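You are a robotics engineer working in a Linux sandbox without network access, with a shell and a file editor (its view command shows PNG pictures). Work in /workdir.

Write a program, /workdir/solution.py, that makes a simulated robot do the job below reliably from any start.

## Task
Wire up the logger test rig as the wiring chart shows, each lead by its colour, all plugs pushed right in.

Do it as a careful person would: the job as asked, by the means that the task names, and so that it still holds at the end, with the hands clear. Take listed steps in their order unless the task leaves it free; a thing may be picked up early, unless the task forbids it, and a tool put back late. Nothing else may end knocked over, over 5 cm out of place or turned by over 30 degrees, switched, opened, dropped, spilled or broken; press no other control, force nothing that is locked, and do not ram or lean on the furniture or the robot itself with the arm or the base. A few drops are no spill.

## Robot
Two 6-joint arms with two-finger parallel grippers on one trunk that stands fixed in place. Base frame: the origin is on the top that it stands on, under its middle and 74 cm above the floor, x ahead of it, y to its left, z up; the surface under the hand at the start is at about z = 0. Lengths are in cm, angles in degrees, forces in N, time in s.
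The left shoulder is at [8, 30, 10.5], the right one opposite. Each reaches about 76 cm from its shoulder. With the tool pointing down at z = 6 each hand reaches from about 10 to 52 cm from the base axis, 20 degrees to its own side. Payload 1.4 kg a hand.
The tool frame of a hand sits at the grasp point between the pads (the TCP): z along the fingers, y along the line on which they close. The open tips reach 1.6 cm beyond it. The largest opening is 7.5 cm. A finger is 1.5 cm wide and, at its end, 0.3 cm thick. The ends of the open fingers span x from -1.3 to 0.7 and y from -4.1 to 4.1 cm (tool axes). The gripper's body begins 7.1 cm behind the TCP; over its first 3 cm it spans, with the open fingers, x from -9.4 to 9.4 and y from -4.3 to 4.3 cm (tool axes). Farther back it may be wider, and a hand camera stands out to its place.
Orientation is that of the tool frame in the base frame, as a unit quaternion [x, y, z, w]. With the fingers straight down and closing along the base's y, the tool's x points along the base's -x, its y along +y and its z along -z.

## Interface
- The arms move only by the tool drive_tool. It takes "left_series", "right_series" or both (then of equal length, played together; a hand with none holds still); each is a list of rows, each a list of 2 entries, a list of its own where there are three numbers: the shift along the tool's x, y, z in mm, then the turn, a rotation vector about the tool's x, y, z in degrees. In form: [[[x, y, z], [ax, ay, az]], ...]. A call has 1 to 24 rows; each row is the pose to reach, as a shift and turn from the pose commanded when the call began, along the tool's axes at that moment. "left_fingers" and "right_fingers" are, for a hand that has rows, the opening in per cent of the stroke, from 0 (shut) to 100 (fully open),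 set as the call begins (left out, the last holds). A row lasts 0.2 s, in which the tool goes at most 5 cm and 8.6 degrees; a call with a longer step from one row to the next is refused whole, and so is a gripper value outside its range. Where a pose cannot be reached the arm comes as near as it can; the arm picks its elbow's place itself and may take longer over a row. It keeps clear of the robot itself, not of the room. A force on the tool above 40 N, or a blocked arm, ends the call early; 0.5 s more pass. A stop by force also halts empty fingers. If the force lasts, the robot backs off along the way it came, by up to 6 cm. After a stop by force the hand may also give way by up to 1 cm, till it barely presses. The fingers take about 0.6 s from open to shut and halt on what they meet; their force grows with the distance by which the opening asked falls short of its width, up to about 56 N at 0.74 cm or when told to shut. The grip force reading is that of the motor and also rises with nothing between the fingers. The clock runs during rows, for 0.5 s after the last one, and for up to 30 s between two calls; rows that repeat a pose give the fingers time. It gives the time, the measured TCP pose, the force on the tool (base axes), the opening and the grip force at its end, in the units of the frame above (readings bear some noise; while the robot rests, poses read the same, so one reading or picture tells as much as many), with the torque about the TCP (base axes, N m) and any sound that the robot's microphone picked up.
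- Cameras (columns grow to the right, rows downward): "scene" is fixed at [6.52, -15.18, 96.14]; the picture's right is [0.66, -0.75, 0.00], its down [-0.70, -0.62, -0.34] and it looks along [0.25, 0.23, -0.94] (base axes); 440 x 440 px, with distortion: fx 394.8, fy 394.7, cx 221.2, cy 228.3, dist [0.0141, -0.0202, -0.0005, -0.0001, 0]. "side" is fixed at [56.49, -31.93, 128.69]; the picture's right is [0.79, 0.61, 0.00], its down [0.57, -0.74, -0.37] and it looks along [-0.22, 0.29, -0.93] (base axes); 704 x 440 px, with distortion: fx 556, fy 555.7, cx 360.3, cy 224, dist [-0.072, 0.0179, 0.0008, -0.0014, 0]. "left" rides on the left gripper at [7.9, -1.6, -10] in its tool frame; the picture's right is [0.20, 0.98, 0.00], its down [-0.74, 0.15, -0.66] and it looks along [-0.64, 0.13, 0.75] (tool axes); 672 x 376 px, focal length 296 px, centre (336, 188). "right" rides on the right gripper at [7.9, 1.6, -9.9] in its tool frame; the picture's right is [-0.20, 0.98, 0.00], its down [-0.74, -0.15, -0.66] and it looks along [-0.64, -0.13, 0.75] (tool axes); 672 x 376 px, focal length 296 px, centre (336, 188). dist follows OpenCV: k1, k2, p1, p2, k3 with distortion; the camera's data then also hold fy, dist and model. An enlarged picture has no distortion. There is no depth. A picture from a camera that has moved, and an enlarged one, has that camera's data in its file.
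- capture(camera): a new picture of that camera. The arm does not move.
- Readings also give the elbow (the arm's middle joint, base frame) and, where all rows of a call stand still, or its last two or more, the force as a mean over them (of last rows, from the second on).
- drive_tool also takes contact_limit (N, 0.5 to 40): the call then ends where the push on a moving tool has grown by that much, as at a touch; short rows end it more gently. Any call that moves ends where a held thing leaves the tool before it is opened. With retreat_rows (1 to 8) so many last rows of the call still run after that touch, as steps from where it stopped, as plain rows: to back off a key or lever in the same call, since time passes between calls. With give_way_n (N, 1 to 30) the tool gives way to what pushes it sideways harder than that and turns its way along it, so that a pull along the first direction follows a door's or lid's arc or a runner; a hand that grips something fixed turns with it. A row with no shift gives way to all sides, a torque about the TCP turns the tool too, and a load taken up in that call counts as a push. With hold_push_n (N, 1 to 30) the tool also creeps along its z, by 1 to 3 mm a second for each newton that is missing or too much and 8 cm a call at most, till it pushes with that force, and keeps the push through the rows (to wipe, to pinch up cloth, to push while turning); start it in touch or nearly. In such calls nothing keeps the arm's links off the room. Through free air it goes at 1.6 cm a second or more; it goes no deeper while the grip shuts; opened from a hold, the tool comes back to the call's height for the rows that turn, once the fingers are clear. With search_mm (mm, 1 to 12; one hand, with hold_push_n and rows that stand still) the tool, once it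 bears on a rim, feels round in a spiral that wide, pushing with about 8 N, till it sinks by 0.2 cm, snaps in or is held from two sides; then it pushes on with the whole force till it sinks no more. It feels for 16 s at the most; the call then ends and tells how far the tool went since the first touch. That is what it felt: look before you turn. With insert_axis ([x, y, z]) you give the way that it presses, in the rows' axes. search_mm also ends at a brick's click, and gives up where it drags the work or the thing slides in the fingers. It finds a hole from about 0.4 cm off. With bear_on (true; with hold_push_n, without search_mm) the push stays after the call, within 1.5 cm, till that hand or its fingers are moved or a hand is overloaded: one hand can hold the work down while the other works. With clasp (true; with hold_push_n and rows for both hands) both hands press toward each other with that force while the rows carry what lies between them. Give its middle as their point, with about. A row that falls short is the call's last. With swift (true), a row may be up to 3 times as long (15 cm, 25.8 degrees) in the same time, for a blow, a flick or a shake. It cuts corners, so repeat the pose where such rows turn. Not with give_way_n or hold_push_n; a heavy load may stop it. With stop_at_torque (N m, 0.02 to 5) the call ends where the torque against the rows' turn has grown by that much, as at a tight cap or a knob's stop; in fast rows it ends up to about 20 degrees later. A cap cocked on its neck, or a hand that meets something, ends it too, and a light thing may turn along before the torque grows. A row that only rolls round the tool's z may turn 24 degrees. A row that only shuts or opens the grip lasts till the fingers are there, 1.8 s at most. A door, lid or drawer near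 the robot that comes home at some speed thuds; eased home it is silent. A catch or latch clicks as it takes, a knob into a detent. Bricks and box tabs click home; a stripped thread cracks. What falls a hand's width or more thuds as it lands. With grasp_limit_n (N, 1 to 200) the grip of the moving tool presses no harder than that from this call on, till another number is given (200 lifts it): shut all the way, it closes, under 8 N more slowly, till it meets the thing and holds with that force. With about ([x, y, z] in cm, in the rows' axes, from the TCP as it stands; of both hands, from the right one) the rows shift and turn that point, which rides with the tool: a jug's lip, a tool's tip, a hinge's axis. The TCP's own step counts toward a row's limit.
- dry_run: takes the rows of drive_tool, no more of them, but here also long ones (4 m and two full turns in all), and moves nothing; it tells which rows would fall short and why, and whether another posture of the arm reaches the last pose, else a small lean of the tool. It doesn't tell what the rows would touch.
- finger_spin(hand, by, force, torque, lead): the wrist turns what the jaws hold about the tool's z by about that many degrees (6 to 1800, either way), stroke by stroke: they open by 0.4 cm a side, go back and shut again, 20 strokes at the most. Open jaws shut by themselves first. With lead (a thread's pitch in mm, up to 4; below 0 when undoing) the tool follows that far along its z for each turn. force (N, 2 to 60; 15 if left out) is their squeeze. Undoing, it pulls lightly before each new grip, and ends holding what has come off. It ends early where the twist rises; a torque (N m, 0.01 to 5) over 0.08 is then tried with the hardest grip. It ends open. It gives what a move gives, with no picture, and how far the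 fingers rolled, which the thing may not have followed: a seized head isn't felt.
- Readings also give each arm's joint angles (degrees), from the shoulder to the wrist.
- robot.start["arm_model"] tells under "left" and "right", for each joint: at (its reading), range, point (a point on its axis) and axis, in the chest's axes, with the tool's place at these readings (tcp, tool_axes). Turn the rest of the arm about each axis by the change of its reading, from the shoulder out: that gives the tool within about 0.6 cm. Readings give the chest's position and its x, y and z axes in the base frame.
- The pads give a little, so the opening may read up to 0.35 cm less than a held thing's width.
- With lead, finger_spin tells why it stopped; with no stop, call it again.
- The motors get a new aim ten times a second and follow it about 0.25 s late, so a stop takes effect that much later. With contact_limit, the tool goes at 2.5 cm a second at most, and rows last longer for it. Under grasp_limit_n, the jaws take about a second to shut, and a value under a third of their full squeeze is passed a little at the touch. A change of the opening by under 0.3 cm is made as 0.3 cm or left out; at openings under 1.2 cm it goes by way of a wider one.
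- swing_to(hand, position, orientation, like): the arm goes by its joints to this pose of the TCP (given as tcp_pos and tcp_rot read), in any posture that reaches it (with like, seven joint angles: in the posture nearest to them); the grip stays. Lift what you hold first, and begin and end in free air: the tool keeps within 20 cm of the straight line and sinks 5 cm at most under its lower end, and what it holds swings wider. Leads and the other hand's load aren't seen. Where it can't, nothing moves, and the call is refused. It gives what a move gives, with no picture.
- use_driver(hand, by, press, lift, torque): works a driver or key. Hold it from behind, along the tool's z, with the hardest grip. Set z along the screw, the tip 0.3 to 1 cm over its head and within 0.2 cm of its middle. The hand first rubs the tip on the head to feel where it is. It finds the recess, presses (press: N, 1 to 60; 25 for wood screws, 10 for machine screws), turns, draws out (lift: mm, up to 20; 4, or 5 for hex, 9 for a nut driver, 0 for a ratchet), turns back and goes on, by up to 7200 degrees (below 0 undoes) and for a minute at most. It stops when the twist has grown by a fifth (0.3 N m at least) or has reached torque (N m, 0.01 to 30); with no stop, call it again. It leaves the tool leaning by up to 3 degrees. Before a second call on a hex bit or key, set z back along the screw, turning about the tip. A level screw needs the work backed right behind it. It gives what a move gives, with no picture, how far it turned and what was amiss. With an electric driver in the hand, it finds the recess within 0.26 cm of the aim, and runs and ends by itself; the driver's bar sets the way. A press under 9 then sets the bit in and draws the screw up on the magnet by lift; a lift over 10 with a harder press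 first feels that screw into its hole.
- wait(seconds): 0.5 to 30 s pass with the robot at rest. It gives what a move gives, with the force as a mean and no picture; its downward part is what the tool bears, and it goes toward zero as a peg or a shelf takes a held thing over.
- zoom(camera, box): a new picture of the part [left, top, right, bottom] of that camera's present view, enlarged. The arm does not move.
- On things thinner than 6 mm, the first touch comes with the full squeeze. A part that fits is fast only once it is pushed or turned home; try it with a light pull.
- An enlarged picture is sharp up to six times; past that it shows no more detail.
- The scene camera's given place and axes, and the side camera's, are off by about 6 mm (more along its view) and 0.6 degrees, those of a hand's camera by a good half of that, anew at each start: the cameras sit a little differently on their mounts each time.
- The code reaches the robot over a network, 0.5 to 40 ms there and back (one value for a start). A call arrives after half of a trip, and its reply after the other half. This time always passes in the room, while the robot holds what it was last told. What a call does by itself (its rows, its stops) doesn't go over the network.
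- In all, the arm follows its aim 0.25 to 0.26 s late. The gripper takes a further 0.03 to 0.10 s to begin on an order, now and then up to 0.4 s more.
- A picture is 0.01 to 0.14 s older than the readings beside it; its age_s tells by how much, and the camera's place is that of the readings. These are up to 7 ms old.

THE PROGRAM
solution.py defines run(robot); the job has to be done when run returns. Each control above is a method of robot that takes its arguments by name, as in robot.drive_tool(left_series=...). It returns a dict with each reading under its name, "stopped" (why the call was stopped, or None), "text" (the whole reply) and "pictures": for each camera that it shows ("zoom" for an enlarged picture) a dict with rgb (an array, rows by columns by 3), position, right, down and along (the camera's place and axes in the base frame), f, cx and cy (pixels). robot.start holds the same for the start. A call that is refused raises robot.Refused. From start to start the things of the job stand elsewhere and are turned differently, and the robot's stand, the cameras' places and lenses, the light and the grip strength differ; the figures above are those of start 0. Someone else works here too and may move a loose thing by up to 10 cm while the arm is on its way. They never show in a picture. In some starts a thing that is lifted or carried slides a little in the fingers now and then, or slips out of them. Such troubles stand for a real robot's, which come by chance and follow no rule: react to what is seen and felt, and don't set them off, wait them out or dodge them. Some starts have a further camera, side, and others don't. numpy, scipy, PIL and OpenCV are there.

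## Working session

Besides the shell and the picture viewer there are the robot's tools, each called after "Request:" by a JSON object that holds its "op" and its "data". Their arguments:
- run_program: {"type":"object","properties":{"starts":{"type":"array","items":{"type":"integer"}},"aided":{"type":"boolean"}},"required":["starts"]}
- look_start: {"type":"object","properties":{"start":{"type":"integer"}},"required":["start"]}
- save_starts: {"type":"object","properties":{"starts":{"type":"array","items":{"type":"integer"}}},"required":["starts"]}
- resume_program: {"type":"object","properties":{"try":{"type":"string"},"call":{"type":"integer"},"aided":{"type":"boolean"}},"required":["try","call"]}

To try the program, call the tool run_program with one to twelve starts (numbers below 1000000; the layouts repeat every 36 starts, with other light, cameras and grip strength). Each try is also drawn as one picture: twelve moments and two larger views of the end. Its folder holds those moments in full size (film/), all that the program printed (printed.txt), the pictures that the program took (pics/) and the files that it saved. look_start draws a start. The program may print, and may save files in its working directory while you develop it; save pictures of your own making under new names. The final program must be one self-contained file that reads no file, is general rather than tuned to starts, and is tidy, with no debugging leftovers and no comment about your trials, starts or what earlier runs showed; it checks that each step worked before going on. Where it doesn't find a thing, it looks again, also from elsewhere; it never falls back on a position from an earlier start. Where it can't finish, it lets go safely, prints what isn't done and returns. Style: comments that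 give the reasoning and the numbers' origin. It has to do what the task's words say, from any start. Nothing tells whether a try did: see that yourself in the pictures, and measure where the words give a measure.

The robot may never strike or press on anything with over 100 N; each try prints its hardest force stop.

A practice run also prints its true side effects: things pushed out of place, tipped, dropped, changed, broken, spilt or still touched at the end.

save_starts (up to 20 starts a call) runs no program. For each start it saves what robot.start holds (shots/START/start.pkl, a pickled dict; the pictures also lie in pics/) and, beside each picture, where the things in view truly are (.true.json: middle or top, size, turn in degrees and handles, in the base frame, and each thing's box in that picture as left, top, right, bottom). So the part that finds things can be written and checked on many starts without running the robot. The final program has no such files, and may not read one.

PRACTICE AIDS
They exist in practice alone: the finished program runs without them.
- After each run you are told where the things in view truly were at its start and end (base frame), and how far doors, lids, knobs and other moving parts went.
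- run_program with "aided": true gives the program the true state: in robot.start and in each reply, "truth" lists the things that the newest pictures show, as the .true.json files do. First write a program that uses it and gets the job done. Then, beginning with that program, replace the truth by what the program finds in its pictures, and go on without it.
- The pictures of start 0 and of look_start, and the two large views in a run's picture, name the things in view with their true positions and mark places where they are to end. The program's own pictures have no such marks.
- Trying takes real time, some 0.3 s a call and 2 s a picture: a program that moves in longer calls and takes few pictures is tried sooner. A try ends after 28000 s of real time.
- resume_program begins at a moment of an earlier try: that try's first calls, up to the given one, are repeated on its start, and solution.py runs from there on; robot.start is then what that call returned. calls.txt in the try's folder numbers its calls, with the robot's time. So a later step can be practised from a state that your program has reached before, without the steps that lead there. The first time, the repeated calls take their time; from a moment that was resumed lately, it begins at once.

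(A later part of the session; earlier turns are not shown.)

```bash
cd /workdir/dev; wc -l p*.py rec.py; cat p6_job.py
```

```text
  170 p1_base.py
  245 p2_arm.py
  197 p3_rig.py
  408 p4_see.py
  281 p5_grip.py
  488 p6_job.py
   39 rec.py
 1828 total


# ---------------------------------------------------------------------------------------------
# The job
# ---------------------------------------------------------------------------------------------

SAFE_Z = 12.5       # with the tool this high, the fingers and a held plug pass over the rig
CARRY_Z = 7.5       # a plug carried this high passes over those in the sockets, and over their leads
NEAREST_X = -3.5    # no nearer to the rig with an upright hand, or its toe meets the chart behind
WIDE_OPEN = 7.5     # clears the hand camera's view


class Job:
    def __init__(self, robot):
        self.robot = robot
        self.mishaps = (Trouble, robot.Refused)
        self.filled = set()     # sockets with a plug in them
        self.home = set()       # those whose plug was seen to be right in
        self.arms = [Arm(robot, name, self.filled) for name in HANDS]
        self.arm = None         # the one at work; the other waits at the side
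        self.held = None        # pose of the held plug in the tool's frame
        self.trail = []         # the tool's poses since it gripped a loose plug
        self.places = {}        # colour: its loose plugs, as last seen
        self.looped = set()     # leads whose plugs changed sides on the way to their sockets
        self.doubted = []       # things that looked like plugs from afar only
        self.tried = []         # (socket, where its plug lay, the grip) for each time a hand went for one

    # -- getting about

    def use(self, arm):
        if self.arm is not arm:
            self.park()
            self.arm = arm
        return arm

    def park(self):
        if self.arm:
            self.travel(self.arm.base @ pose([27, 36 * self.arm.side, 17], tool_axes(0, 10)))
        self.arm = None

    def travel(self, target, opening=None):
        """Takes the empty hand to a pose by way of a safe height."""
        tool = self.arm.tool
        ends = [shifted(T, [0, 0, SAFE_Z - T[2, 3]]) for T in (tool, target) if T[2, 3] < SAFE_Z]
        self.arm.move(*ends, target, opening=opening)

    def nearer_arms(self, y):
        return sorted(self.arms, key=lambda arm: -arm.side * (y - arm.base[1, 3]))

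    def look_at(self, point, width, back=2.5, aside=0, height=SAFE_Z, arms=None):
        """A whole picture and one `width` cm wide of a point, with the hand `back` behind and `aside` of it.

        Gives None if no arm gets there.
        """
        position = [min(point[0] - back, NEAREST_X), point[1] + aside, height]
        # The camera looks past the fingertips at the bench under them; it sees farther ahead by leaning.
        tilt = int(np.clip(1.6 * (point[0] - position[0]), 4, 30))
        for arm in arms or self.nearer_arms(point[1]):
            target = arm.leaning(position, tilt=tilt)
            if target is not None:
                self.use(arm)
                self.travel(target, WIDE_OPEN)
                whole, enlarged = arm.look(), arm.zoom(np.array(point), width)
                enlarged.T = whole.T @ inv(whole.read) @ enlarged.read      # as the landmarks tell it
                return whole, enlarged
        return None

    # -- looking round

    def find_rig(self, arm, other):
        """Looks along the rig's front from high up, from several places if need be."""
        arm.errors[Arm.BASE] = other.errors[Arm.BASE]
        arm.move(shifted(arm.tool, [-4, 0, 3]))
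        middle = 3 * bool(other.calibration.sightings)
        for x, y, z in ((-16, 7, 20), (-18, 0, 18), (-20, 14, 18), (-13, 3, 21), (-24, 7, 18)):
            target = arm.leaning([x, middle + y * arm.side, z], tilt=25)
            if target is not None:
                arm.swing(target)
                view = arm.look()
                if arm.calibration.sightings:
                    return view
        raise Trouble('the rig was not found')

    def survey(self):
        """Each arm learns its errors from views of the rig, and sees the leads on its half meanwhile."""
        sightings = {colour: [] for colour in CHART}
        for arm, other in (self.arms, self.arms[::-1]):
            views = [self.find_rig(self.use(arm), other)]
            # Near and far, turned and upright: that tells the joints' offsets from the camera's.
            for x, y, z, yaw, tilt in ((-10, 10, 8, -20, 35), (-9, 16, 8, 25, 35), (-14, 8, 16, 0, 4),
                                       (-24, 8, 16, 0, 8), (-24, 28, 16, 0, 8), (-14, 28, 16, 0, 4)):
                target = arm.leaning([x, 3 + y * arm.side, z], yaw * arm.side, tilt)
                if target is not None:
                    with contextlib.suppress(*self.mishaps):        # a view from short of the place serves too
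                        arm.move(target)
                    views.append(arm.look(1.5))
            for view in views:
                view.T = arm.camera_of(view)
            arm.wood = np.median([wood for wood in map(wood_colour, views) if wood is not None], axis=0)
            for view in views[-4:]:
                for score, colour, plug in spot_plugs(view, list(CHART)):
                    sightings[colour].append((score + 0.5 * surroundings(view, plug), plug))
        self.places = {colour: [plug for _, plug in distinct(seen)[:2]] for colour, seen in sightings.items()}
        note('places', {c: [np.round(p[:2, 3]).tolist() for p in v] for c, v in self.places.items()})

    def find(self, colour):
        """A lead's loose plugs: looks where they should be, from several sides, then all over the bench."""
        wanted = len(set(CHART[colour]) - self.filled)
        hints = [middle_of(plug) for plug in self.places[colour]]
        hints += [[-6, SOCKETS[socket], BODY_FLAT] for socket in CHART[colour] if socket in self.filled or not hints]
        last = np.mean(hints, axis=0)
        others = sorted(itertools.product((1, -9, -19), (-26, -10, 6, 22, 38), [BODY_FLAT]),
                        key=lambda place: np.linalg.norm(place - last))
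        sightings = []
        for count, (place, aside) in enumerate([(last, aside) for aside in (0, 9, -9)] + [(at, 0) for at in others]):
            for view in self.look_at(place, 32, 4, aside, 15) or ():
                sightings += [(merit - 0.15 * times_at(plug, self.doubted), plug) for merit, plug in lying_plugs(view, colour)]
            note('find', colour, [(round(float(m), 2), np.round(p[:2, 3], 1).tolist()) for m, p in distinct(sightings)[:4]])
            # The longer the search, the more it pays to take a close look at something half hidden.
            found = [plug for merit, plug in distinct(sightings)[:wanted] if merit > max(1.15 - 0.07 * count, 0.7)]
            # A plug that hides will come out when the other end of its lead is lifted.
            if len(found) == wanted or (found and count >= 2):
                return found
        raise Trouble('no loose plug was seen')

    def study(self, colour, guess):
        """Looks at a loose plug from both sides, from above and from behind. Gives its pose and the leads round it."""
        middle, side, pairs = middle_of(guess), self.arm.side, []
        for back, aside in ((4, 0), (4, 9), (13, 0), (4, -9), (13, 9), (4, 15)):
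            if len(pairs) < 4:
                pairs += filter(None, [self.look_at(middle, 20, back, aside * side, 15, [self.arm])])
        views = [view for _, view in pairs]
        plug, edges = locate(views, colour, guess)
        cable = max((cable_share(view, colour, plug) for view in views), default=0)
        note('study', colour, middle_of(plug), heading(plug), float(plug[2, 0]), edges, cable, view=views, plug=plug)
        if edges < 0.5 or cable < 0.4:
            self.doubted.append(guess)
            raise Trouble('the plug was not where it had been seen')
        return plug, Clutter([whole for whole, _ in pairs], plug, colour, self.filled)

    # -- picking up and putting down

    def plan(self, plug, socket, clutter):
        """How to fetch a plug: the arm, the grip, the tool's pose in it, and the way down to it.

        What has failed at this place counts against a grip, and so does shifting a plug again and again.
        """
        failed = [grip for _, place, grip in self.tried if apart(place, plug) < 1.2]
        shifts = sum(grip.kind != 'plugging' for wanted, _, grip in self.tried if wanted == socket)

        def cost(grip):
            tool = grip.on(plug, clutter.bend)
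            return (grip.cost + max(clutter.intrusion(shifted(tool, [0, 0, up]), grip.opening) for up in (0, PERCH))
                    + sum(0.6 * (grip.kind == old.kind) + 0.3 * (grip.back == old.back) + 0.2 * (grip.roll == old.roll)
                          for old in failed)
                    + 0.4 * shifts * (grip.kind != 'plugging')
                    + 3 * (grip.kind == 'cable' and middle_of(plug)[2] > 1.2))       # its cable is not on the bench

        arms = self.nearer_arms((plug[1, 3] + SOCKETS[socket]) / 2)
        takers = [arm for arm in arms if serves(arm, socket)]
        tips = [[x, 0, FINGER[0, 0]] for x in (FINGER[0, 1], FINGER_REAR)]
        for grip in sorted(GRIPS, key=cost):
            tool = grip.on(plug, clutter.bend)
            perch = shifted(tool, [0, 0, PERCH])
            if clearance([tool, perch], grip.opening, self.filled) > 0.2:
                for arm in takers if grip.kind == 'plugging' else arms:
                    way = arm.reaches(tool) and clutter.way_out(arm, perch, 0, tips)
                    if way:
                        note('plan', socket, arm.name, grip.kind, np.array(grip[2:]), clutter.bend, 'cost', float(cost(grip)), float(cost(GRIPS[0])))
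                        self.tried.append((socket, plug, grip))
                        return arm, grip, tool, way[::-1]
        raise Trouble('the plug lies where no hand gets at it')

    def take_hold(self, colour, plug, grip, tool, entry):
        """Closes the fingers on a loose plug.

        They come in shut and open only just above it, so that no lead that runs overhead gets between them.
        """
        arm = self.arm
        self.travel(entry, opening=0)
        arm.move(shifted(tool, [0, 0, PERCH]), step=1.0)
        arm.fingers(grip.opening)
        # On their way the fingers may have brushed its lead and shifted it.
        view = arm.zoom(middle_of(plug), 7)
        seen, edges = fit_plug([view], plug, [0.1, 0.3, 0.05, 20, 1, 4], 0.25)
        note('perch', edges, colour_share(view, colour, plug), difference(seen, plug), view=view, plug=seen)
        if edges > 0.65:
            tool, plug = tool @ pose([0, tool[:3, 1] @ (middle_of(seen) - middle_of(plug)), 0]), seen
        elif colour_share(view, colour, plug) < 0.2:
            raise Trouble('the plug has moved')
        if arm.settle(shifted(tool, [0, 0, PERCH]), 0.2) > 1 or arm.settle(tool, 0.2) > 0.7:
            raise Trouble('something holds the hand off')
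        squeeze, least, most = 200, *HELD_WIDTHS        # other widths mean nothing, or something else as well
        if grip.kind == 'cable':        # it lies so low that the tips have to touch the bench; held gently, it reads 0.2
            arm.follow([shifted(tool, [0, 0, -down]) for down in (0.3, 0.6, 0.6)])
            squeeze, least, most = 12, 0.06, 0.9
        with contextlib.suppress(Trouble):      # a thing that rolls between the pads is reported as lost
            arm.fingers(0, squeeze)
        note('closed', arm.opening, (arm.reply['stopped'] or '')[30:50], difference(arm.tool, tool)[:3], np.array(arm.strain))
        if not least < arm.opening < most:
            raise Trouble('the fingers did not close on the plug alone')
        self.held, self.trail = pinched(inv(arm.tool) @ plug, arm.opening), [tool]

    def haul(self, *ends):
        """Moves the held plug 2.5 cm at a time, and stops if its lead or another has caught.

        The arm gives about 1 cm to 1.5 N, so it lags long before it would pull a plug out.
        """
        for T in route(self.arm.goal, ends, 2.5, 15):
            lag = self.arm.move(T, step=1.3)
            if lag > 0.7:
                note('lag', float(lag), T[:3, 3])
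            if lag > 2:
                raise Trouble('a lead has caught')
            self.trail.append(T)

    def let_go(self):
        self.trail = []
        self.arm.fingers(OPENING - 0.3)
        try:
            self.arm.move(self.arm.tool @ pose([0, 0, -5]), step=1.0)
        except Trouble:     # the arm is folded up too far for that
            self.arm.move(shifted(self.arm.tool, [1, 0, 4]), step=1.0)

    def move_aside(self, plug, socket, clutter):
        """Draws the held plug along under the other leads to a better place, turning it toward the rig."""
        start, flat = shifted(self.trail[0], [0, 0, 0.5]), lying(middle_of(plug), heading(plug))
        takers = [arm for arm in self.arms if serves(arm, socket)]

        def way_to(goal):
            return route(start, [goal @ inv(flat) @ start], 1.5, 12)

        def cost(goal):
            usual = GRIPS[0].on(goal)
            return (clutter.intrusion(usual, OPENING + 1) + max(1.5 - clearance([usual], OPENING, self.filled), 0)
                    + 0.5 * max(clutter.intrusion(T, HELD_WIDTHS[1]) for T in way_to(goal))
                    + 0.07 * apart(goal, plug) + 0.006 * abs(heading(goal)) + 0.02 * abs(goal[1, 3] - SOCKETS[socket])
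                    + (0 if any(arm.reaches(usual) for arm in takers) else 3 + 0.2 * abs(goal[1, 3] - SOCKETS[socket])))

        goals = [lying(middle_of(plug) + [*by, 0], kept * heading(plug))
                 for by in itertools.product(np.arange(-9, 10, 1.5), repeat=2) if 2.5 < np.hypot(*by) < 9.1
                 for kept in (0, 0.5, 1)]
        for goal in sorted(goals, key=cost):
            way = way_to(goal)
            if (keeps_off_rig([start, *way], apply(self.held, [[PIN_LENGTH, 0, 0]]))
                    and clearance(way, HELD_WIDTHS[1], self.filled) > 0 and all(map(self.arm.reaches, way[::-3]))):
                note('aside', middle_of(goal), heading(goal), float(cost(goal)))
                self.haul(start, way[-1], shifted(way[-1], [0, 0, -0.45]))
                self.let_go()
                return goal
        raise Trouble('there is no better place for the plug')

    def check_grip(self):
        """Measures how the plug sits between the fingers, in which it may slide and tip."""
        arm = self.arm
        if not HELD_WIDTHS[0] < arm.opening < HELD_WIDTHS[1]:
            raise Trouble('the plug has slipped')
        view = arm.zoom(middle_of(arm.tool @ self.held), 6)
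        tool = view.T @ inv(arm.camera_on_tool)
        last = tool @ pinched(self.held, arm.opening)
        ahead, up = last[:3, 0], np.cross(tool[:3, 1], last[:3, 0])
        guesses = [pose(middle_of(last) + ahead * slid + up * sunk, rot(tool[:3, 1] * tipped) @ last[:3, :3])
                   @ pose([BODY_LENGTH / 2, 0, 0])
                   for tipped, slid, sunk in itertools.product((0, 10, -10, 22, -22), (0, 0.5, -0.5), (0, 0.25, -0.25))]
        plug, edges = best_fit([view], guesses, [0.3, 0.1, 0.2, 20, 5, 1.5])
        note('grip', edges, difference(plug, tool @ self.held), view=view, plug=plug)
        if edges < 0.55:
            raise Trouble('the plug is not seen clearly in the fingers')
        self.held = inv(tool) @ plug

    # -- plugging in

    def tip(self, socket):
        """Where the held plug's pin ends, counted from the middle of a socket's mouth."""
        return apply(self.arm.tool @ self.held, [PIN_LENGTH, 0, 0]) - mouth(socket)

    def lead_pin(self, socket, roll, rows):
        """Leads the pin's tip through rows of (depth, left, up, push)."""
        poses = [tool_for(self.held, shifted(in_socket(socket, depth), [0, left, up]), roll) for depth, left, up, _ in rows]
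        self.arm.follow(poses, [row[3] for row in rows], mouth(socket))
        return self.tip(socket)

    def carry(self, socket, clutter):
        """Lifts the held plug out from among the leads, and brings it before a socket. Gives the hand's roll."""
        arm = self.arm
        axis = apply(self.held, [[x, 0, 0] for x in (PIN_LENGTH, 0, -BODY_LENGTH / 2)])
        way = clutter.way_out(arm, self.trail[0], arm.opening, axis, itertools.product((0, 1.5, 3), (0, 1.5, -1.5, 3, -3)))
        if way is None:
            raise Trouble('there is no way out for the plug')
        self.haul(shifted(way[0], [0, 0, 0.5]), way[-1])
        self.check_grip()
        roll = socket_roll(arm, self.held, socket)
        if roll is None:
            raise Trouble('the plug sits askew in the fingers')
        note('room', clearance([tool_for(self.held, in_socket(socket), roll)], arm.opening), roll)
        target, ends = tool_for(self.held, in_socket(socket, -1.6), roll), []
        for T in (arm.tool, target):        # both ends of the trip along the rig keep 1.5 cm from it
            points = apply(T, hand_points(HELD_WIDTHS[1]))
            front = max(points[points[:, 2] < T[2, 3] + 4, 0].max(), (T @ self.held)[0, 3] + PIN_LENGTH)
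            ends.append(shifted(T, [min(-1.5 - front, 0), 0, CARRY_Z - (T @ self.held)[2, 3]]))
        self.haul(*ends, target)
        return roll

    def enter(self, socket, roll):
        """Gets the pin into the hole, which takes it from 0.2 cm off at most.

        Straight at it first, then feeling round in a spiral, then about points round the aim.
        """
        arm = self.arm
        straight = [(-0.3, 0, 0, 0), (-0.1, 0, 0, 1), (0.1, 0, 0, 2)]
        spiral = [(min(0.15 * k - 0.3, 0.15), 0.025 * k * np.cos(k), 0.025 * k * np.sin(k), min(0.5 * k, 1.5))
                  for k in range(22)]
        aims = [(0, 0)] * 3 + [(0, 0.25), (0, -0.25), (0.25, 0), (-0.25, 0)]
        for count, aim in enumerate(aims):
            arm.look(0.6)
            self.check_grip()
            arm.settle(tool_for(self.held, shifted(in_socket(socket, -0.55), [0, *aim]), roll))
            rows = np.array((spiral if count > 1 else straight) + [(0.3, 0, 0, 3)] * 2) + [0, *aim, 0]
            depth, left, up = self.lead_pin(socket, roll, rows)
            note('tap', socket, np.array([depth, left, up]), np.array(arm.strain))
            # On the rim the tip stays at -0.1; in the hole it runs freely to 0.3, and 7 N take it to 0.8.
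            if 0.08 < depth < 0.7:
                depth, *aside = self.lead_pin(socket, roll, [(0.5, left, up, 5), (0.7, left, up, 7), (0.7, left, up, 7)])
                note('in', depth, np.array(aside))
                if depth > 0.5 and np.hypot(aside[0] - left, aside[1] - up) < 0.3:
                    return
            self.lead_pin(socket, roll, [(0, left, up, 0), (-0.4, left, up, -1), (-0.8, 0, 0, -1), (-1.2, 0, 0, 0)])
        raise Trouble(f'the pin did not find {socket}')

    def push_home(self, socket, roll, forces=(14, 16, 18, 21)):
        """Pushes harder each time till the plug snaps in, which takes about 14 N. Gives whether it did.

        Each push eases off within its call: one that lasts would read as a blocked arm.
        """
        left, up = np.clip(self.tip(socket)[1:], -0.15, 0.15)

        def push(*steps):
            depth = min(self.tip(socket)[0] + 0.3, SEATED)
            with contextlib.suppress(Trouble):      # whatever stopped it, the look afterwards tells
                self.lead_pin(socket, roll, [(depth, left, up, force) for force in steps])
            note('push', steps, self.tip(socket), self.arm.heard, self.arm.reply['stopped'] or '')
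            return 'snap' in self.arm.heard

        snapped = any(push(9, most - 3, most, most, most - 4, 8) for most in forces)
        if snapped:     # the snap comes 0.1 before the end
            push(11, 14, 14, 10, 8)
        push(6, 3, 1, 0)
        return snapped

    def inspect(self, socket):
        """Looks down on a socket, and notes whether its plug is in it and right in. Gives the plug's depth."""
        guesses = [in_socket(socket, SEATED - out) for out in (0, 0.35, 0.7, 1.05)]
        fits = [(0, 0)]
        for aside in (0, 7, -7):
            for view in (self.look_at(middle_of(guesses[0]), 9, 2, aside) or ())[1:]:
                plug, edges = best_fit([view], guesses, [0.25, 0.04, 0.005, 20, 0.1, 1.5])
                share = colour_share(view, COLOUR_OF[socket], plug)
                note('inspect', socket, float(plug[0, 3] + PIN_LENGTH), edges, share, view=view, plug=plug)
                fits.append((edges * (share > 0.4), plug[0, 3] + PIN_LENGTH))
            if max(fits)[0] > 0.7:
                break
        edges, depth = max(fits)
        self.filled.discard(socket)
        self.home.discard(socket)
        if edges > 0.55:
            self.filled.add(socket)
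            if depth > 1.235:       # plugs that are home read 1.32, those that have only just snapped 1.2
                self.home.add(socket)
        return depth

    def push_again(self, socket, depth):
        """Grips a plug that stands out of its socket well back, and pushes it home."""
        self.held = inv(grip_pose(pose(), 38, 2.1))
        for arm in self.nearer_arms(SOCKETS[socket]):
            roll = socket_roll(arm, self.held, socket)
            if roll is not None:
                tool = tool_for(self.held, in_socket(socket, min(depth, SEATED)), roll)
                self.use(arm)
                self.travel(tool @ pose([0, 0, -3]), OPENING - 0.3)
                arm.move(tool, step=1.0)
                arm.settle(tool)
                arm.fingers(0)
                self.push_home(socket, roll, (14, 16, 18, 21) if depth < 1.15 else (14, 16))
                return self.let_go()
        raise Trouble(f'no arm reaches {socket}')

    # -- the whole

    def moves(self):
        """The loose plugs, each with a socket for it, as (colour, plug, socket), the best to go on with first."""
        plugs, legs = {}, []
        for colour, sockets in CHART.items():
            loose = self.places[colour][:len(set(sockets) - self.filled)]
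            plugs.update({Site(colour, *np.round(plug[:2, 3], 1), round(heading(plug))): plug for plug in loose})
            legs += [Leg(socket, loose[0][1, 3] if loose else SOCKETS[OTHER_END[socket]], colour in self.looped)
                     for socket in sockets if socket in self.filled]
        return [(site.colour, plugs[site], socket) for site, socket in next_move(plugs, legs)]

    def place_plug(self, colour):
        """Takes one of a lead's loose plugs to its socket, or, if it lies badly, to a better place."""
        self.places[colour] = self.find(colour)
        _, guess, socket = next(move for move in self.moves() if move[0] == colour)
        others = [other for other in self.places[colour] if other is not guess]
        arms = self.nearer_arms(guess[1, 3])
        self.use(next((arm for arm in arms if arm.reaches(grip_pose(guess)) and serves(arm, socket)), arms[0]))
        plug, clutter = self.study(colour, guess)
        arm, grip, tool, way = self.plan(plug, socket, clutter)
        self.use(arm)
        self.take_hold(colour, plug, grip, tool, way[0])
        clutter.part(way, 0)
        clutter.part([way[-1], tool], arm.opening)
        if grip.kind != 'plugging':
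            self.places[colour] = others + [self.move_aside(plug, socket, clutter)]
            return
        roll = self.carry(socket, clutter)
        self.enter(socket, roll)
        # A pin that has wedged stops 0.5 short and needs a new grip. Deeper than that, a lead lies between.
        if not self.push_home(socket, roll) and (self.tip(socket)[0] > 0.92 or np.abs(arm.strain).max() > 1):
            self.lead_pin(socket, roll, [(0.6, 0, 0, -5), (0.2, 0, 0, -8), (-0.4, 0, 0, -4), (-1, 0, 0, 0), (-1.6, 0, 0, 0)])
            raise Trouble('a lead has caught on the pin')
        first = SOCKETS[OTHER_END[socket]]
        if OTHER_END[socket] in self.filled and (plug[1, 3] - first) * (SOCKETS[socket] - first) < 0:
            self.looped.add(colour)
        self.places[colour] = others
        self.filled.add(socket)
        self.let_go()

    def advance(self, colour):
        """Does the next thing that a lead needs."""
        unchecked = [socket for socket in CHART[colour] if socket in self.filled - self.home]
        if not unchecked:
            self.place_plug(colour)
        for socket in unchecked:
            depth = self.inspect(socket)
            if socket in self.filled - self.home:
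                self.push_again(socket, depth)
            elif OTHER_END[socket] not in self.filled:      # the lead has drawn its other plug along
                self.places[colour] = self.find(colour)

    def attempt(self, step, subject):
        """Does a step. If it fails, a held plug goes back the way it came, and the hand comes up empty."""
        try:
            step(subject)
        except self.mishaps as trouble:
            note('TROUBLE', subject, trouble)
            with contextlib.suppress(*self.mishaps):
                if self.trail and self.arm.opening > 0.06:
                    self.arm.move(*self.trail[::-1], step=1.5)
            with contextlib.suppress(*self.mishaps):
                if self.arm and (self.trail or self.arm.tool[2, 3] < SAFE_Z - 1):
                    self.let_go()

    def wire(self):
        """Goes on till each lead is done or has had 10 steps, of which it needs 4 if all goes well."""
        steps = collections.Counter()
        while True:
            # First what has just been pushed in is checked, then leads are sought whose place is unknown.
            urgent = [COLOUR_OF[socket] for socket in SOCKETS if socket in self.filled - self.home]
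            urgent += [colour for colour in CHART if not self.places[colour] and not steps[colour]]
            queue = [colour for colour in urgent + [colour for colour, _, _ in self.moves()] + list(CHART)
                     if steps[colour] < 10 and not self.home >= set(CHART[colour])]
            if not queue:
                return
            steps[queue[0]] += 1
            self.attempt(self.advance, queue[0])

    def run(self):
        self.survey()
        for _ in range(3):
            self.wire()
            # Work on later leads may have pulled at earlier ones, so every socket is checked again.
            for socket in SOCKETS:
                self.attempt(self.inspect, socket)
            note('round', len(self.home))
            if len(self.home) == len(SOCKETS):
                break


def run(robot):
    job = Job(robot)
    try:
        job.run()
    except job.mishaps as trouble:
        print(f'Stopped: {trouble}.')
    with contextlib.suppress(*job.mishaps):
        job.park()
    missing = [f'the {COLOUR_OF[socket]} plug in {socket}' for socket in SOCKETS if socket not in job.home]
    print('Not done: ' + ', '.join(missing) + '.' if missing else 'All 14 plugs are right in.')
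```

```bash
cd /workdir/dev; cat p1_base.py p2_arm.py p3_rig.py
```

```text
import collections
import contextlib
import copy
import functools
import itertools

import cv2
import numpy as np
from scipy import ndimage
from scipy.spatial import KDTree
from scipy.spatial.transform import Rotation

# ---------------------------------------------------------------------------------------------
# The things of the job. Lengths are in cm; the sizes were measured in hand-camera pictures.
# ---------------------------------------------------------------------------------------------

# All places are given in the rig's frame: x into the sockets, y to the left along their row, z up
# from the bench, with the origin under the logger's middle socket.
# Sockets are 3.4 apart within a unit and 5.8 across units.
SOCKETS = {
    'SUPPLY PWR': 28.6, 'SUPPLY GND': 25.2, 'SENSOR SDA': 19.4, 'SENSOR SCL': 16.0,
    'LOGGER PWR': 10.2, 'LOGGER GND': 6.8, 'LOGGER SDA': 3.4, 'LOGGER SCL': 0.0,
    'LOGGER TX': -3.4, 'LOGGER RX': -6.8, 'LOGGER PPS': -10.2,
    'RECEIVER TX': -16.0, 'RECEIVER RX': -19.4, 'RECEIVER PPS': -22.8}
SOCKET_Z = 4.6
RIG_BOX = np.array([[-0.05, -25.3, 0], [10, 31.1, 8.3]])      # the four units; their base plate is 0.5 wider
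SCREWS_Y = (21.3, 14.1, 12.1, -12.1, -14.1, -24.7)   # lower corners of the three dark fronts
SCREW_Z = 1.4
LANDMARKS = np.array([[0, y, SOCKET_Z] for y in SOCKETS.values()] + [[-0.025, y, SCREW_Z] for y in SCREWS_Y])

# The wiring chart that stands behind the rig, line by line.
CHART = {
    'red': ('SUPPLY PWR', 'LOGGER PWR'),
    'black': ('SUPPLY GND', 'LOGGER GND'),
    'blue': ('SENSOR SDA', 'LOGGER SDA'),
    'yellow': ('SENSOR SCL', 'LOGGER SCL'),
    'green': ('LOGGER TX', 'RECEIVER RX'),
    'orange': ('LOGGER RX', 'RECEIVER TX'),
    'white': ('LOGGER PPS', 'RECEIVER PPS')}
COLOUR_OF = {socket: colour for colour, sockets in CHART.items() for socket in sockets}
OTHER_END = {one: other for sockets in CHART.values() for one, other in (sockets, sockets[::-1])}

HANDS = ('left', 'right')


class Trouble(Exception):
    """A step did not work out. The job then tidies up, looks again and tries anew."""


# ---------------------------------------------------------------------------------------------
# Geometry. Poses are 4 x 4 matrices.
# ---------------------------------------------------------------------------------------------

def rot(vector):
    """Rotation matrix of a rotation vector in degrees."""
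    return cv2.Rodrigues(np.radians(np.asarray(vector, float)))[0]


def rotvec(matrix):
    return Rotation.from_matrix(matrix).as_rotvec(degrees=True)


def pose(position=(0, 0, 0), rotation=np.eye(3)):
    T = np.eye(4)
    T[:3, :3], T[:3, 3] = rotation, position
    return T


def inv(T):
    return pose(-T[:3, :3].T @ T[:3, 3], T[:3, :3].T)


def apply(T, points):
    return np.asarray(points, float) @ T[:3, :3].T + T[:3, 3]


def shifted(T, by):
    return pose(T[:3, 3] + by, T[:3, :3])


def nudge(values):
    """The pose of a shift (cm) and a rotation vector (degrees)."""
    return pose(values[:3], rot(values[3:]))


def difference(A, B):
    """Shift and rotation vector, in the axes that both are given in, that take pose B to pose A."""
    return np.r_[A[:3, 3] - B[:3, 3], rotvec(A[:3, :3] @ B[:3, :3].T)]


def heading(T):
    """Direction of a frame's x axis seen from above, in degrees."""
    return np.degrees(np.arctan2(T[1, 0], T[0, 0]))


def wrap(angle):
    return (angle + 180) % 360 - 180


def route(start, ends, step, turn):
    """Poses along straight lines through `ends`, at most `step` cm and `turn` degrees apart."""
    path = [start]
    for end in ends:
        start, way = path[-1], difference(end, path[-1])
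        count = int(max(np.linalg.norm(way[:3]) / step, np.linalg.norm(way[3:]) / turn)) + 1
        path += [pose(start[:3, 3] + way[:3] * k / count, rot(way[3:] * k / count) @ start[:3, :3])
                 for k in range(1, count + 1)]
    return path[1:]


def tool_axes(yaw, tilt):
    """Fingers down, closing across the heading `yaw`, their tips leaning ahead by `tilt`."""
    return rot([0, 0, yaw]) @ rot([0, -tilt, 0]) @ np.diag([-1.0, 1.0, -1.0])


class View:
    """One hand-camera picture, with the arm's state and the best estimate of where it was taken."""

    def __init__(self, picture, arm):
        self.rgb = np.ascontiguousarray(picture['rgb'])
        self.arm, self.joints, self.opening, self.filled = arm, arm.joints, arm.opening, set(arm.filled)
        self.f = picture['f']
        # The given centre counts from the picture's corner, arrays count from its first pixel's middle.
        self.centre = np.array([picture['cx'], picture['cy']]) - 0.5
        axes = np.stack([picture['right'], picture['down'], picture['along']], axis=1)
        self.read = pose(picture['position'], Rotation.from_matrix(axes).as_matrix())
        self.lash = arm.lash
        self.T = arm.camera_of(self)

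    def shares(self):
        return paint_shares(self.rgb, self.arm.wood)

    def tones(self):
        """The square root evens out the edges of dark and of bright things."""
        return cv2.GaussianBlur(np.sqrt(self.rgb.astype(np.float32)), (0, 0), 0.8)

    def blind(self):
        return blind(self)

    def project(self, points, T=None):
        local = apply(inv(self.T if T is None else T), points)
        return local[..., :2] / np.maximum(local[..., 2:], 0.5) * self.f + self.centre

    def rays(self, pixels):
        pixels = np.asarray(pixels, float)
        return np.concatenate([(pixels - self.centre) / self.f, np.ones_like(pixels[..., :1])], -1) @ self.T[:3, :3].T

    def slopes(self, points):
        """How the points' pixels move per cm that the points move: an array of 2 x 3 matrices."""
        local = apply(inv(self.T), points)
        J = np.zeros((len(local), 2, 3))
        J[:, 0, 0] = J[:, 1, 1] = 1
        J[:, :, 2] = -local[:, :2] / local[:, 2:]
        return (J * (self.f / local[:, 2])[:, None, None]) @ self.T[:3, :3].T

    def inside(self, pixels, margin=0):
        size = np.array(self.rgb.shape[1::-1])
        return ((pixels >= margin) & (pixels <= size - 1 - margin)).all(axis=-1)

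    def flatten(self, image, origin, across, down, size):
        """The picture as it would look printed on the plane origin + column * across + row * down."""
        K = np.array([[self.f, 0, self.centre[0]], [0, self.f, self.centre[1]], [0, 0, 1]])
        H = K @ self.T[:3, :3].T @ np.stack([across, down, origin - self.T[:3, 3]], axis=1)
        flat = cv2.warpPerspective(image, H, size, flags=cv2.INTER_LINEAR | cv2.WARP_INVERSE_MAP)
        columns, rows = np.meshgrid(np.arange(size[0]), np.arange(size[1]))
        flat[H[2, 0] * columns + H[2, 1] * rows + H[2, 2] < 1] = 0      # behind the camera
        return flat


# ---------------------------------------------------------------------------------------------
# The arms
# ---------------------------------------------------------------------------------------------

class Arm:
    """Kinematics and motion of one arm, in true poses rather than in those that the motors read.

    `errors` holds what lies between the two, and is fitted to pictures by Calibration.
    """
    JOINTS = [0, 1, 3, 4, 5, 6]     # the readings list seven joints, of which the third is fixed
    BASE, OFFSETS, SAG, MOUNT = slice(0, 6), slice(6, 12), slice(12, 15), slice(15, 21)
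    # BASE: the robot's place (cm) and turn (degrees) in the rig's frame. OFFSETS: of each joint
    # (degrees). SAG: of the three lifting joints (degrees per N m). MOUNT: the camera's shift and
    # turn on the hand. The spreads follow the robot's data sheet.
    USUAL = np.r_[-45, np.zeros(11), 0.04, 0.07, 0.25, np.zeros(6)]
    SPREAD = np.r_[50, 50, 0.6, 1.0, 1.0, 20, 0.1, 1.0, 1.0, 2.0, 2.0, 2.0, 0.02, 0.03, 0.1,
                   0.25, 0.25, 0.4, 0.35, 0.35, 0.35]
    # Measured on the arm: free play of the first joint to either side (degrees), how far each joint
    # trails its command through friction (degrees), and the joints' stiffness (N m per radian).
    LASH = 0.16
    FRICTION = np.array([0.2, 0.42, 0.4, 0.35, 0.3, 0.25])
    STIFFNESS = np.array([80, 80, 80, 10, 10, 10])
    TRIM = np.array([0, -0.1, -0.15, 0, 0, 0])      # first guess of what offsets the droop (degrees)
    STRAIN = np.array([2, 2, 2, 5, 5, 5])           # how far some 6 N at the fingertips bend the joints

    def __init__(self, robot, name, filled):
        self.robot, self.name = robot, name
        self.filled = filled        # the job's set of sockets with a plug in them: these look different
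        self.side = 1 if name == 'left' else -1
        model, chest = robot.start['arm_model'][name], np.array(robot.start['chest position'])
        self.zero = np.array(model['at'])[self.JOINTS]
        self.limits = np.array(model['range'])[self.JOINTS] + [1.2, -1.2]      # room for trim and friction
        self.points = np.array(model['point'])[self.JOINTS] + chest
        axes = np.array(model['axis'])[self.JOINTS]
        self.axes = axes / np.linalg.norm(axes, axis=1, keepdims=True)
        tool = Rotation.from_matrix(np.array(model['tool_axes']).T).as_matrix()
        self.tool_at_zero = pose(np.array(model['tcp']) + chest, tool)
        self.errors = self.USUAL.copy()
        self.trim, self.strain, self.margin = self.TRIM.copy(), 0, 0
        self.calibration, self.wood = Calibration(self), None
        self.joints, self.lash = self.zero, 0.0
        self.take(robot.start)
        self.aim = self.read        # the pose last commanded, on which the next rows build
        self.meant = self.joints    # the joint readings that were meant by it
        self.lens = View(robot.start['pictures'][name], self)
        self.mount = inv(self.read) @ self.lens.read

    def take(self, reply):
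        name, before = self.name, self.joints
        self.reply = reply
        self.opening = reply[name + '_width']
        # The joints are given to 0.1 degrees only; the tool's pose, given to 0.01 cm, sharpens them.
        read = pose(reply[name + '_tcp_pos'], Rotation.from_quat(reply[name + '_tcp_rot']).as_matrix())
        joints = np.array(reply[name + '_joint angles'])[self.JOINTS]
        now, J = self.jacobian(joints)
        weights = 1 / np.repeat([0.012, 0.06], 3)
        J, miss = weights[:, None] * J, weights * difference(read, now)
        self.joints = joints + np.linalg.solve(J.T @ J + np.eye(6) / 0.04 ** 2, J.T @ miss)
        self.read = self.chain(self.joints)[0]
        self.lash = float(np.clip(self.lash + before[0] - self.joints[0], -self.LASH, self.LASH))

    # -- kinematics

    def chain(self, joints):
        """The tool's pose in the base frame, and each joint's axis and a point on it."""
        T, axes, points = np.eye(4), [], []
        for axis, point, angle in zip(self.axes, self.points, joints - self.zero):
            axes.append(T[:3, :3] @ axis)
            points.append(T[:3, :3] @ point + T[:3, 3])
            R = rot(axis * angle)
            T = T @ pose(point - R @ point, R)
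        return T @ self.tool_at_zero, np.array(axes), np.array(points)

    def jacobian(self, joints):
        """The tool's pose, and its shift (cm) and turn (degrees) per degree of each joint."""
        T, axes, points = self.chain(joints)
        return T, np.hstack([np.radians(np.cross(axes, T[:3, 3] - points)), axes]).T

    def gravity(self, joints):
        """Torque of the arm's own weight on the three lifting joints (N m).

        The masses (kg) of upper arm, forearm and hand are rough: the sag per N m is fitted.
        """
        T, axes, points = self.chain(joints)
        loads = [((points[1] + points[2]) / 2, 1.2), ((points[2] + points[3]) / 2, 1.0),
                 (0.7 * points[4] + 0.3 * T[:3, 3], 1.2)]
        levers = [sum(mass * (middle - points[j]) for middle, mass in loads[j - 1:]) for j in (1, 2, 3)]
        return 0.0981 * np.cross(axes[1:4], levers)[:, 2] * -1

    def true_joints(self, joints, lash):
        return joints + self.errors[self.OFFSETS] + np.r_[lash, self.errors[self.SAG] * self.gravity(joints), 0, 0]

    @property
    def base(self):
        return nudge(self.errors[self.BASE])

    @property
    def tool(self):
        return self.base @ self.chain(self.true_joints(self.joints, self.lash))[0]

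    @property
    def goal(self):
        return self.base @ self.chain(self.true_joints(self.meant, self.lash))[0]

    @property
    def camera_on_tool(self):
        return self.mount @ nudge(self.errors[self.MOUNT])

    def camera_of(self, view):
        hand = self.base @ self.chain(self.true_joints(view.joints, view.lash))[0]
        return hand @ inv(self.chain(view.joints)[0]) @ view.read @ nudge(self.errors[self.MOUNT])

    def solve(self, T, joints=None):
        """The joint readings at which the tool truly is at T, and what they miss it by.

        The miss is in cm, with 3 degrees counting as 1 cm.
        """
        joints = self.joints if joints is None else joints
        goal, weights = inv(self.base) @ T, np.repeat([1, 1 / 3], 3)
        for _ in range(50):
            now, J = self.jacobian(self.true_joints(joints, self.lash))
            J, miss = weights[:, None] * J, weights * difference(goal, now)
            step = np.linalg.solve(J.T @ J + 1e-4 * np.eye(6), J.T @ miss)
            joints, before = np.clip(joints + step * 25 / max(25, np.abs(step).max()), *self.limits.T), joints
            if np.abs(joints - before).max() < 0.003:
                break
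        return joints, np.linalg.norm(miss)

    def crowding(self, joints):
        """The outward shift that keeps the hand off the arm's own foot, which is 10.5 high; mostly zero.

        The robot stops where the camera comes within 9.7 cm of it or the fingers' root within 15.5.
        Both get 0.7 cm more here, and more again each time the robot stops all the same.
        """
        away = apply(self.chain(joints)[0], [self.mount[:3, 3], [-6, 0, -5.6]]) - self.points[0] * [1, 1, 0]
        needed = np.sqrt(np.maximum(np.square(np.add([10.4, 16.2], self.margin)) - np.maximum(away[:, 2] - 10.5, 0) ** 2, 0))
        shares = np.maximum(needed / np.hypot(away[:, 0], away[:, 1]) - 1, 0)
        return self.base[:3, :2] @ (shares @ away[:, :2])

    def reaches(self, T):
        """Whether the arm gets to a pose with something to spare at every joint."""
        joints, miss = self.solve(T, self.zero)
        spare = min((joints - self.limits[:, 0]).min(), (self.limits[:, 1] - joints).min())
        return miss < 0.05 and spare > 0.8 and not self.crowding(joints).any()

    def leaning(self, position, yaw=0, tilt=4):
        """The most upright pose at this place, from `tilt` on, that the arm reaches; else None."""
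        poses = (pose(position, tool_axes(yaw, t)) for t in range(tilt, 50, 4))
        return next(filter(self.reaches, poses), None)

    def yielding(self, joints, push, point):
        """How far the joints give when the hand pushes with `push` N along x at a point."""
< truncated lines 325-340 >
...at the point."""
        camera = self.tool @ self.camera_on_tool
        size = np.array(self.lens.rgb.shape[1::-1])
        half = size / 2 * np.clip(width * self.lens.f / np.linalg.norm(point - camera[:3, 3]) / size[0], 1 / 6, 1)
        middle = np.clip(self.lens.project(point, camera), half, size - half)
        box = [int(v) for v in np.r_[middle - half, middle + half]]
        return View(self.robot.zoom(camera=self.name, box=box)['pictures']['zoom'], self)

    def play(self, poses, opening=None, squeeze=200):
        """Commands these poses of the base frame, one a row, and notes what was heard meanwhile."""
        options = {} if opening is None else {self.name + '_fingers': float(opening / 7.5 * 100), 'grasp_limit_n': squeeze}
        poses, self.heard = route(self.aim, poses, 4.8, 8.3), ''      # a row's limits: 5 cm, 8.6 degrees
        for first in range(0, len(poses), 24):      # 24 rows fit in a call
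            part = poses[first:first + 24]
            local = [inv(self.aim) @ T for T in part]
            rows = [[(10 * T[:3, 3]).tolist(), rotvec(T[:3, :3]).tolist()] for T in local]
            self.take(self.robot.drive_tool(**{self.name + '_series': rows}, **options))
            self.heard += str(self.reply.get('heard', ''))
            if self.reply['stopped'] or 'out of reach' in self.reply['text']:
                self.aim, self.meant = self.read, self.joints
                self.margin = min(self.margin + 0.5 * ("robot's body" in self.reply['text']), 2)
                raise Trouble(self.reply['stopped'] or 'a pose was out of reach')
            self.aim = part[-1]

    def follow(self, poses, pushes=None, point=None, opening=None):
        """Takes the tool through true poses, one a row, pushing along x at `point` with `pushes` N.

        Each joint is commanded ahead by its friction, and by what the push will bend it back.
        """
        joints, lash, lead, commands = self.joints, self.lash, np.zeros(6), []
        for k, T in enumerate(poses):
            before, joints = joints, self.solve(T, joints)[0]
            if self.crowding(joints).any():
                joints = self.solve(shifted(T, self.crowding(joints)), joints)[0]
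            way = np.tanh((joints - before) / 0.04)
            lead = lead * (1 - np.abs(way)) + way * self.FRICTION
            lash = lash * (1 - abs(way[0])) - way[0] * self.LASH
            goal = joints + [self.lash - lash, 0, 0, 0, 0, 0]
            bend = 0 if pushes is None else self.yielding(goal, pushes[k], point)
            commands.append(self.chain(goal + self.trim + self.strain + lead + bend)[0])
        self.meant = joints
        self.play(commands, opening)
        return goal - self.joints

    def move(self, *targets, step=3.0, opening=None, strain=0):
        """Goes through true poses in straight lines, `step` cm a row. Gives how far it ends from the last (cm)."""
        self.strain = strain
        miss = self.follow(route(self.goal, targets, step, 6) + [targets[-1]], opening=opening)
        lag = np.linalg.norm(difference(self.tool, self.goal)[:3])
        if lag < 0.5 and not np.any(strain):       # nothing holds the hand back, so the miss tells of the droop
            self.trim = np.clip(self.trim + 0.2 * np.clip(miss, -0.4, 0.4), -0.6, 0.6)
        return lag

    def settle(self, T, within=0.12):
        """Gets to within about a millimetre of a pose: each try scatters by that much.

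        Where a lead holds the hand off, the joints are commanded beyond the pose, till the next plain move.
        """
        for _ in range(5):
            lag = self.move(T, step=0.5, strain=self.strain)
            if lag < within or (lag > 1 and np.any(self.strain)):       # a lead would have given way
                break
            if lag > 0.3:
                self.strain = np.clip(self.strain + 0.8 * (self.meant - self.joints), -self.STRAIN, self.STRAIN)
        return lag

    def fingers(self, opening, squeeze=200):
        """Sets the opening (cm) and the hardest squeeze (N); 200 means no limit."""
        self.play([self.aim] * 3, opening, squeeze)

    def swing(self, T):
        """Goes to a true pose by the joints. Unlike rows, this sets the command to a known pose."""
        self.meant = self.solve(T, self.zero)[0]
        self.aim = self.chain(self.meant)[0]
        self.take(self.robot.swing_to(hand=self.name, position=self.aim[:3, 3].tolist(),
                                      orientation=Rotation.from_matrix(self.aim[:3, :3]).as_quat().tolist()))


# ---------------------------------------------------------------------------------------------
# Finding the rig, and the arms' errors with it
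# ---------------------------------------------------------------------------------------------

FRONT_SCALE = 16        # px per cm at which the rig's front is searched


def ring_pattern(levels, radius, blur):
    """A round pattern whose brightness is given as (out to this radius, level) pairs."""
    half = int(radius * FRONT_SCALE)
    fine = (np.arange(-4 * half - 2, 4 * half + 2) + 0.5) / (4 * FRONT_SCALE)
    distance = np.hypot(*np.meshgrid(fine, fine))
    pattern = np.select([distance < reach for reach, _ in levels], [level for _, level in levels])
    pattern = cv2.resize(pattern.astype(np.float32), (2 * half + 1,) * 2, interpolation=cv2.INTER_AREA)
    return cv2.GaussianBlur(pattern, (0, 0), blur * FRONT_SCALE)


def socket_pattern(on_white, blur, size=1.0):
    """A black disc of radius 0.78 with a bright rim, and a bright ring round the 0.22 hole."""
    levels = [(0.22, 0.1), (0.30, 0.6), (0.78, 0.0), (0.87, 0.8), (9, 0.9 if on_white else 0.2)]
    return ring_pattern([(reach * size, level) for reach, level in levels], 1.15 * size, blur)


def front_picture(view, origin, height):
    """Grey picture of an upright plane 90 cm wide from its top left corner, and a pixel's place."""
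    across, down = np.array([0, -1, 0]) / FRONT_SCALE, np.array([0, 0, -1]) / FRONT_SCALE
    grey = cv2.cvtColor(view.rgb, cv2.COLOR_RGB2GRAY).astype(np.float32)
    # Smoothed to the search's own scale, so that thin rings do not fall between its pixels.
    nearest = abs(origin[0] - view.T[0, 3]) + 3
    grey = cv2.GaussianBlur(grey, (0, 0), max(0.3, 0.4 * view.f / nearest / FRONT_SCALE))
    flat = view.flatten(grey, origin, across, down, (90 * FRONT_SCALE, int(height * FRONT_SCALE)))
    return flat, lambda column, row: origin + column * across + row * down


def peak(scores, row, column):
    """Place of a maximum to a fraction of a pixel, from a parabola through its neighbours."""
    def vertex(a, b, c):
        return 0.5 * (a - c) / min(a - 2 * b + c, -1e-6)
    return column + vertex(*scores[row, column - 1:column + 2]), row + vertex(*scores[row - 1:row + 2, column])


def socket_candidates(view):
    """Pixels that look like sockets on an upright front somewhere ahead of the robot."""
    # Any plane will do: a wrong one only changes the sockets' size.
    flat, place = front_picture(view, np.array([view.T[0, 3] + 25, view.T[1, 3] + 45, 16]), 26)
    best = np.zeros(flat.shape, np.float32)
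    for size, on_white in itertools.product((0.65, 0.75, 0.87, 1.0, 1.15, 1.32, 1.52), (False, True)):
        pattern = socket_pattern(on_white, 0.06, size)
        half = len(pattern) // 2
        scores = cv2.matchTemplate(flat, pattern, cv2.TM_CCOEFF_NORMED)
        best = np.maximum(best, np.pad(scores, half))
    dark = cv2.erode(flat, np.ones((13, 13))) < 0.45 * np.median(view.rgb)     # not the wood's grain
    rows, columns = np.nonzero((best == ndimage.maximum_filter(best, 21)) & (best > 0.6) & dark)
    pixels = view.project(np.array([place(c, r) for r, c in zip(rows, columns)]).reshape(-1, 3))
    return pixels[view.inside(pixels, 5)]


def match_row(view):
    """Names the sockets in a picture by their uneven spacing; gives [(index, pixel)].

    Rays through sockets, cut at the sockets' height, give the row as seen from above, but for a
    distortion that comes of the camera's unknown error. So the row is grown from two neighbours,
    each further socket being expected from the last few.
    """
    pixels = socket_candidates(view)
    rays = view.rays(pixels)
    pixels, rays = pixels[rays[:, 2] < -0.1], rays[rays[:, 2] < -0.1]
    spots = (view.T[:3, 3] + rays * ((SOCKET_Z - view.T[2, 3]) / rays[:, 2:])) @ [1, 1j, 0]
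    row = LANDMARKS[:len(SOCKETS), 1]
    guesses = []
    for a, b in itertools.permutations(range(len(spots)), 2):
        span = (spots[a] - spots[b]) / 3.4j
        if not 0.7 < abs(span) < 1.4 or abs(np.angle(span, deg=True)) > 25:
            continue
        for first in np.flatnonzero(np.diff(row) > -4):
            hits = {first: a, first + 1: b}
            for index in sorted(set(range(len(row))) - set(hits), key=lambda i: abs(i - first - 0.5)):
                near, *_, far = sorted(hits, key=lambda i: abs(i - index))[:3]
                share = (row[index] - row[near]) / (row[near] - row[far])
                gaps = np.abs(spots[hits[near]] + share * (spots[hits[near]] - spots[hits[far]]) - spots)
                if gaps.min() < min(0.2 + 0.05 * abs(row[index] - row[near]), 0.7):
                    hits[index] = gaps.argmin()
            guesses.append(set(hits.items()))
    best = max(guesses, key=len, default=set())
    rival = max((len(guess) for guess in guesses if not guess & best), default=0)
    return [(index, pixels[k]) for index, k in best] if len(best) >= max(8, rival + 2) else []


def find_landmarks(view, within):
    """Sockets and screws no farther than `within` from where they are expected: [(index, pixel)]."""
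    top = SOCKET_Z + 3.5
    flat, place = front_picture(view, np.array([0, 45, top]), top + 2)
    found = []
    for index, mark in enumerate(LANDMARKS):
        ray = mark - view.T[:3, 3]
        distance = np.linalg.norm(ray)
        if ray[0] / distance < 0.45 or not view.inside(view.project(mark), 1.2 * view.f / distance):
            continue
        blur = max(0.04, 0.6 * distance / view.f)       # the lens spreads a point over about a pixel
        if index < len(SOCKETS):
            if list(SOCKETS)[index] in view.filled:
                continue
            pattern, least = socket_pattern(index < 2, blur), 0.72
        else:
            pattern, least = ring_pattern([(0.24, 1.0), (9, 0.0)], 0.45, blur), 0.8
        half = len(pattern) // 2
        reach = half + int(within * FRONT_SCALE) + 1
        column, row = round((45 - mark[1]) * FRONT_SCALE), round((top - mark[2]) * FRONT_SCALE)
        scores = cv2.matchTemplate(flat[row - reach:row + reach + 1, column - reach:column + reach + 1],
                                   pattern, cv2.TM_CCOEFF_NORMED)
        r, c = np.unravel_index(scores.argmax(), scores.shape)
        if scores[r, c] > least and 0 < min(r, c) and max(r, c) < len(scores) - 1:
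            c, r = peak(scores, r, c)
            found.append((index, view.project(place(column - reach + half + c, row - reach + half + r))))
    return found


class Calibration:
    """Fits one arm's errors, and with them its place before the rig, to all landmarks it has seen."""
    # Each picture is off a little on its own (degrees at each joint): play, and the readings' rounding.
    PLAY = np.array([0.08, 0.03, 0.03, 0.06, 0.06, 0.06])

    def __init__(self, arm):
        self.arm = arm
        self.sightings = []

    def linearise(self, view, found):
        """Pixel residuals of a view's landmarks, and their slopes by the arm's errors."""
        arm = self.arm
        view.T, base = arm.camera_of(view), arm.base
        marks = LANDMARKS[[index for index, _ in found]]
        _, axes, points = arm.chain(arm.true_joints(view.joints, view.lash))

        def turns(axes, points):
            return np.radians(np.cross(axes[None], marks[:, None] - points))

        def shifts(axes):
            return np.broadcast_to(axes, (len(marks), 3, 3))

        joints = turns(axes @ base[:3, :3].T, apply(base, points))
        camera = view.T[:3, :3].T
        motions = np.concatenate([shifts(np.eye(3)), turns(np.eye(3), base[:3, 3]), joints,
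                                  joints[:, 1:4] * arm.gravity(view.joints)[:, None],
                                  shifts(camera), turns(camera, view.T[:3, 3])], axis=1)
        slopes = -view.slopes(marks) @ motions.transpose(0, 2, 1)
        return (view.project(marks) - [pixel for _, pixel in found]).ravel(), slopes.reshape(2 * len(marks), -1)

    def weights(self, view, residuals, slopes, noise):
        """Inverse covariance of a view's residuals: pixel noise plus play, outliers counting less."""
        play = slopes[:, Arm.OFFSETS] * self.PLAY
        spread = np.full(len(residuals), noise * np.sqrt(view.f / 296))
        for _ in range(3):
            W = np.linalg.inv(np.diag(spread ** 2) + play @ play.T)
            own = np.linalg.norm((spread ** 2 * (W @ residuals)).reshape(-1, 2), axis=1).repeat(2)
            spread = np.maximum(spread, own / 1.5)
        return W

    def fit(self, sightings, noises):
        """One Gauss-Newton step for each pixel noise given: a large one first keeps the steps tame."""
        arm = self.arm
        for noise in noises:
            H = np.diag(Arm.SPREAD ** -2.0)
            g = H @ (arm.errors - Arm.USUAL)
            for view, found in sightings:
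                residuals, slopes = self.linearise(view, found)
                weighted = slopes.T @ self.weights(view, residuals, slopes, noise)
                H, g = H + weighted @ slopes, g + weighted @ residuals
            arm.errors = arm.errors - np.linalg.solve(H, g)

    def place(self, view, found):
        """Sets the view's pose, with the share of its residuals that is the play's."""
        arm = self.arm
        residuals, slopes = self.linearise(view, found)
        weights = self.weights(view, residuals, slopes, 0.15)
        view.play = -self.PLAY ** 2 * (slopes[:, Arm.OFFSETS].T @ weights @ residuals)
        joints = arm.true_joints(view.joints, view.lash)
        view.T = arm.base @ arm.chain(joints + view.play)[0] @ inv(arm.base @ arm.chain(joints)[0]) @ view.T

    def add(self, view, within):
        """Takes in a view's landmarks, if it shows any. The first view needs no guess of the rig's place."""
        if not self.sightings:
            row = match_row(view)
            if not row:
                return False
            self.fit([(view, row)], (100, 100, 100, 2, 2, 2))
            view.T, within = self.arm.camera_of(view), 0.8
        found = find_landmarks(view, within)
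        if len(found) < (3 if len(self.sightings) < 6 else 1):
            return False
        kept = copy.copy(view)
        kept.rgb = None     # only its geometry is needed from here on
        self.sightings.append((kept, found))
        self.fit(self.sightings, (3, 0.15, 0.15) if len(self.sightings) < 8 else (0.15,))
        self.place(view, found)
        return True
```

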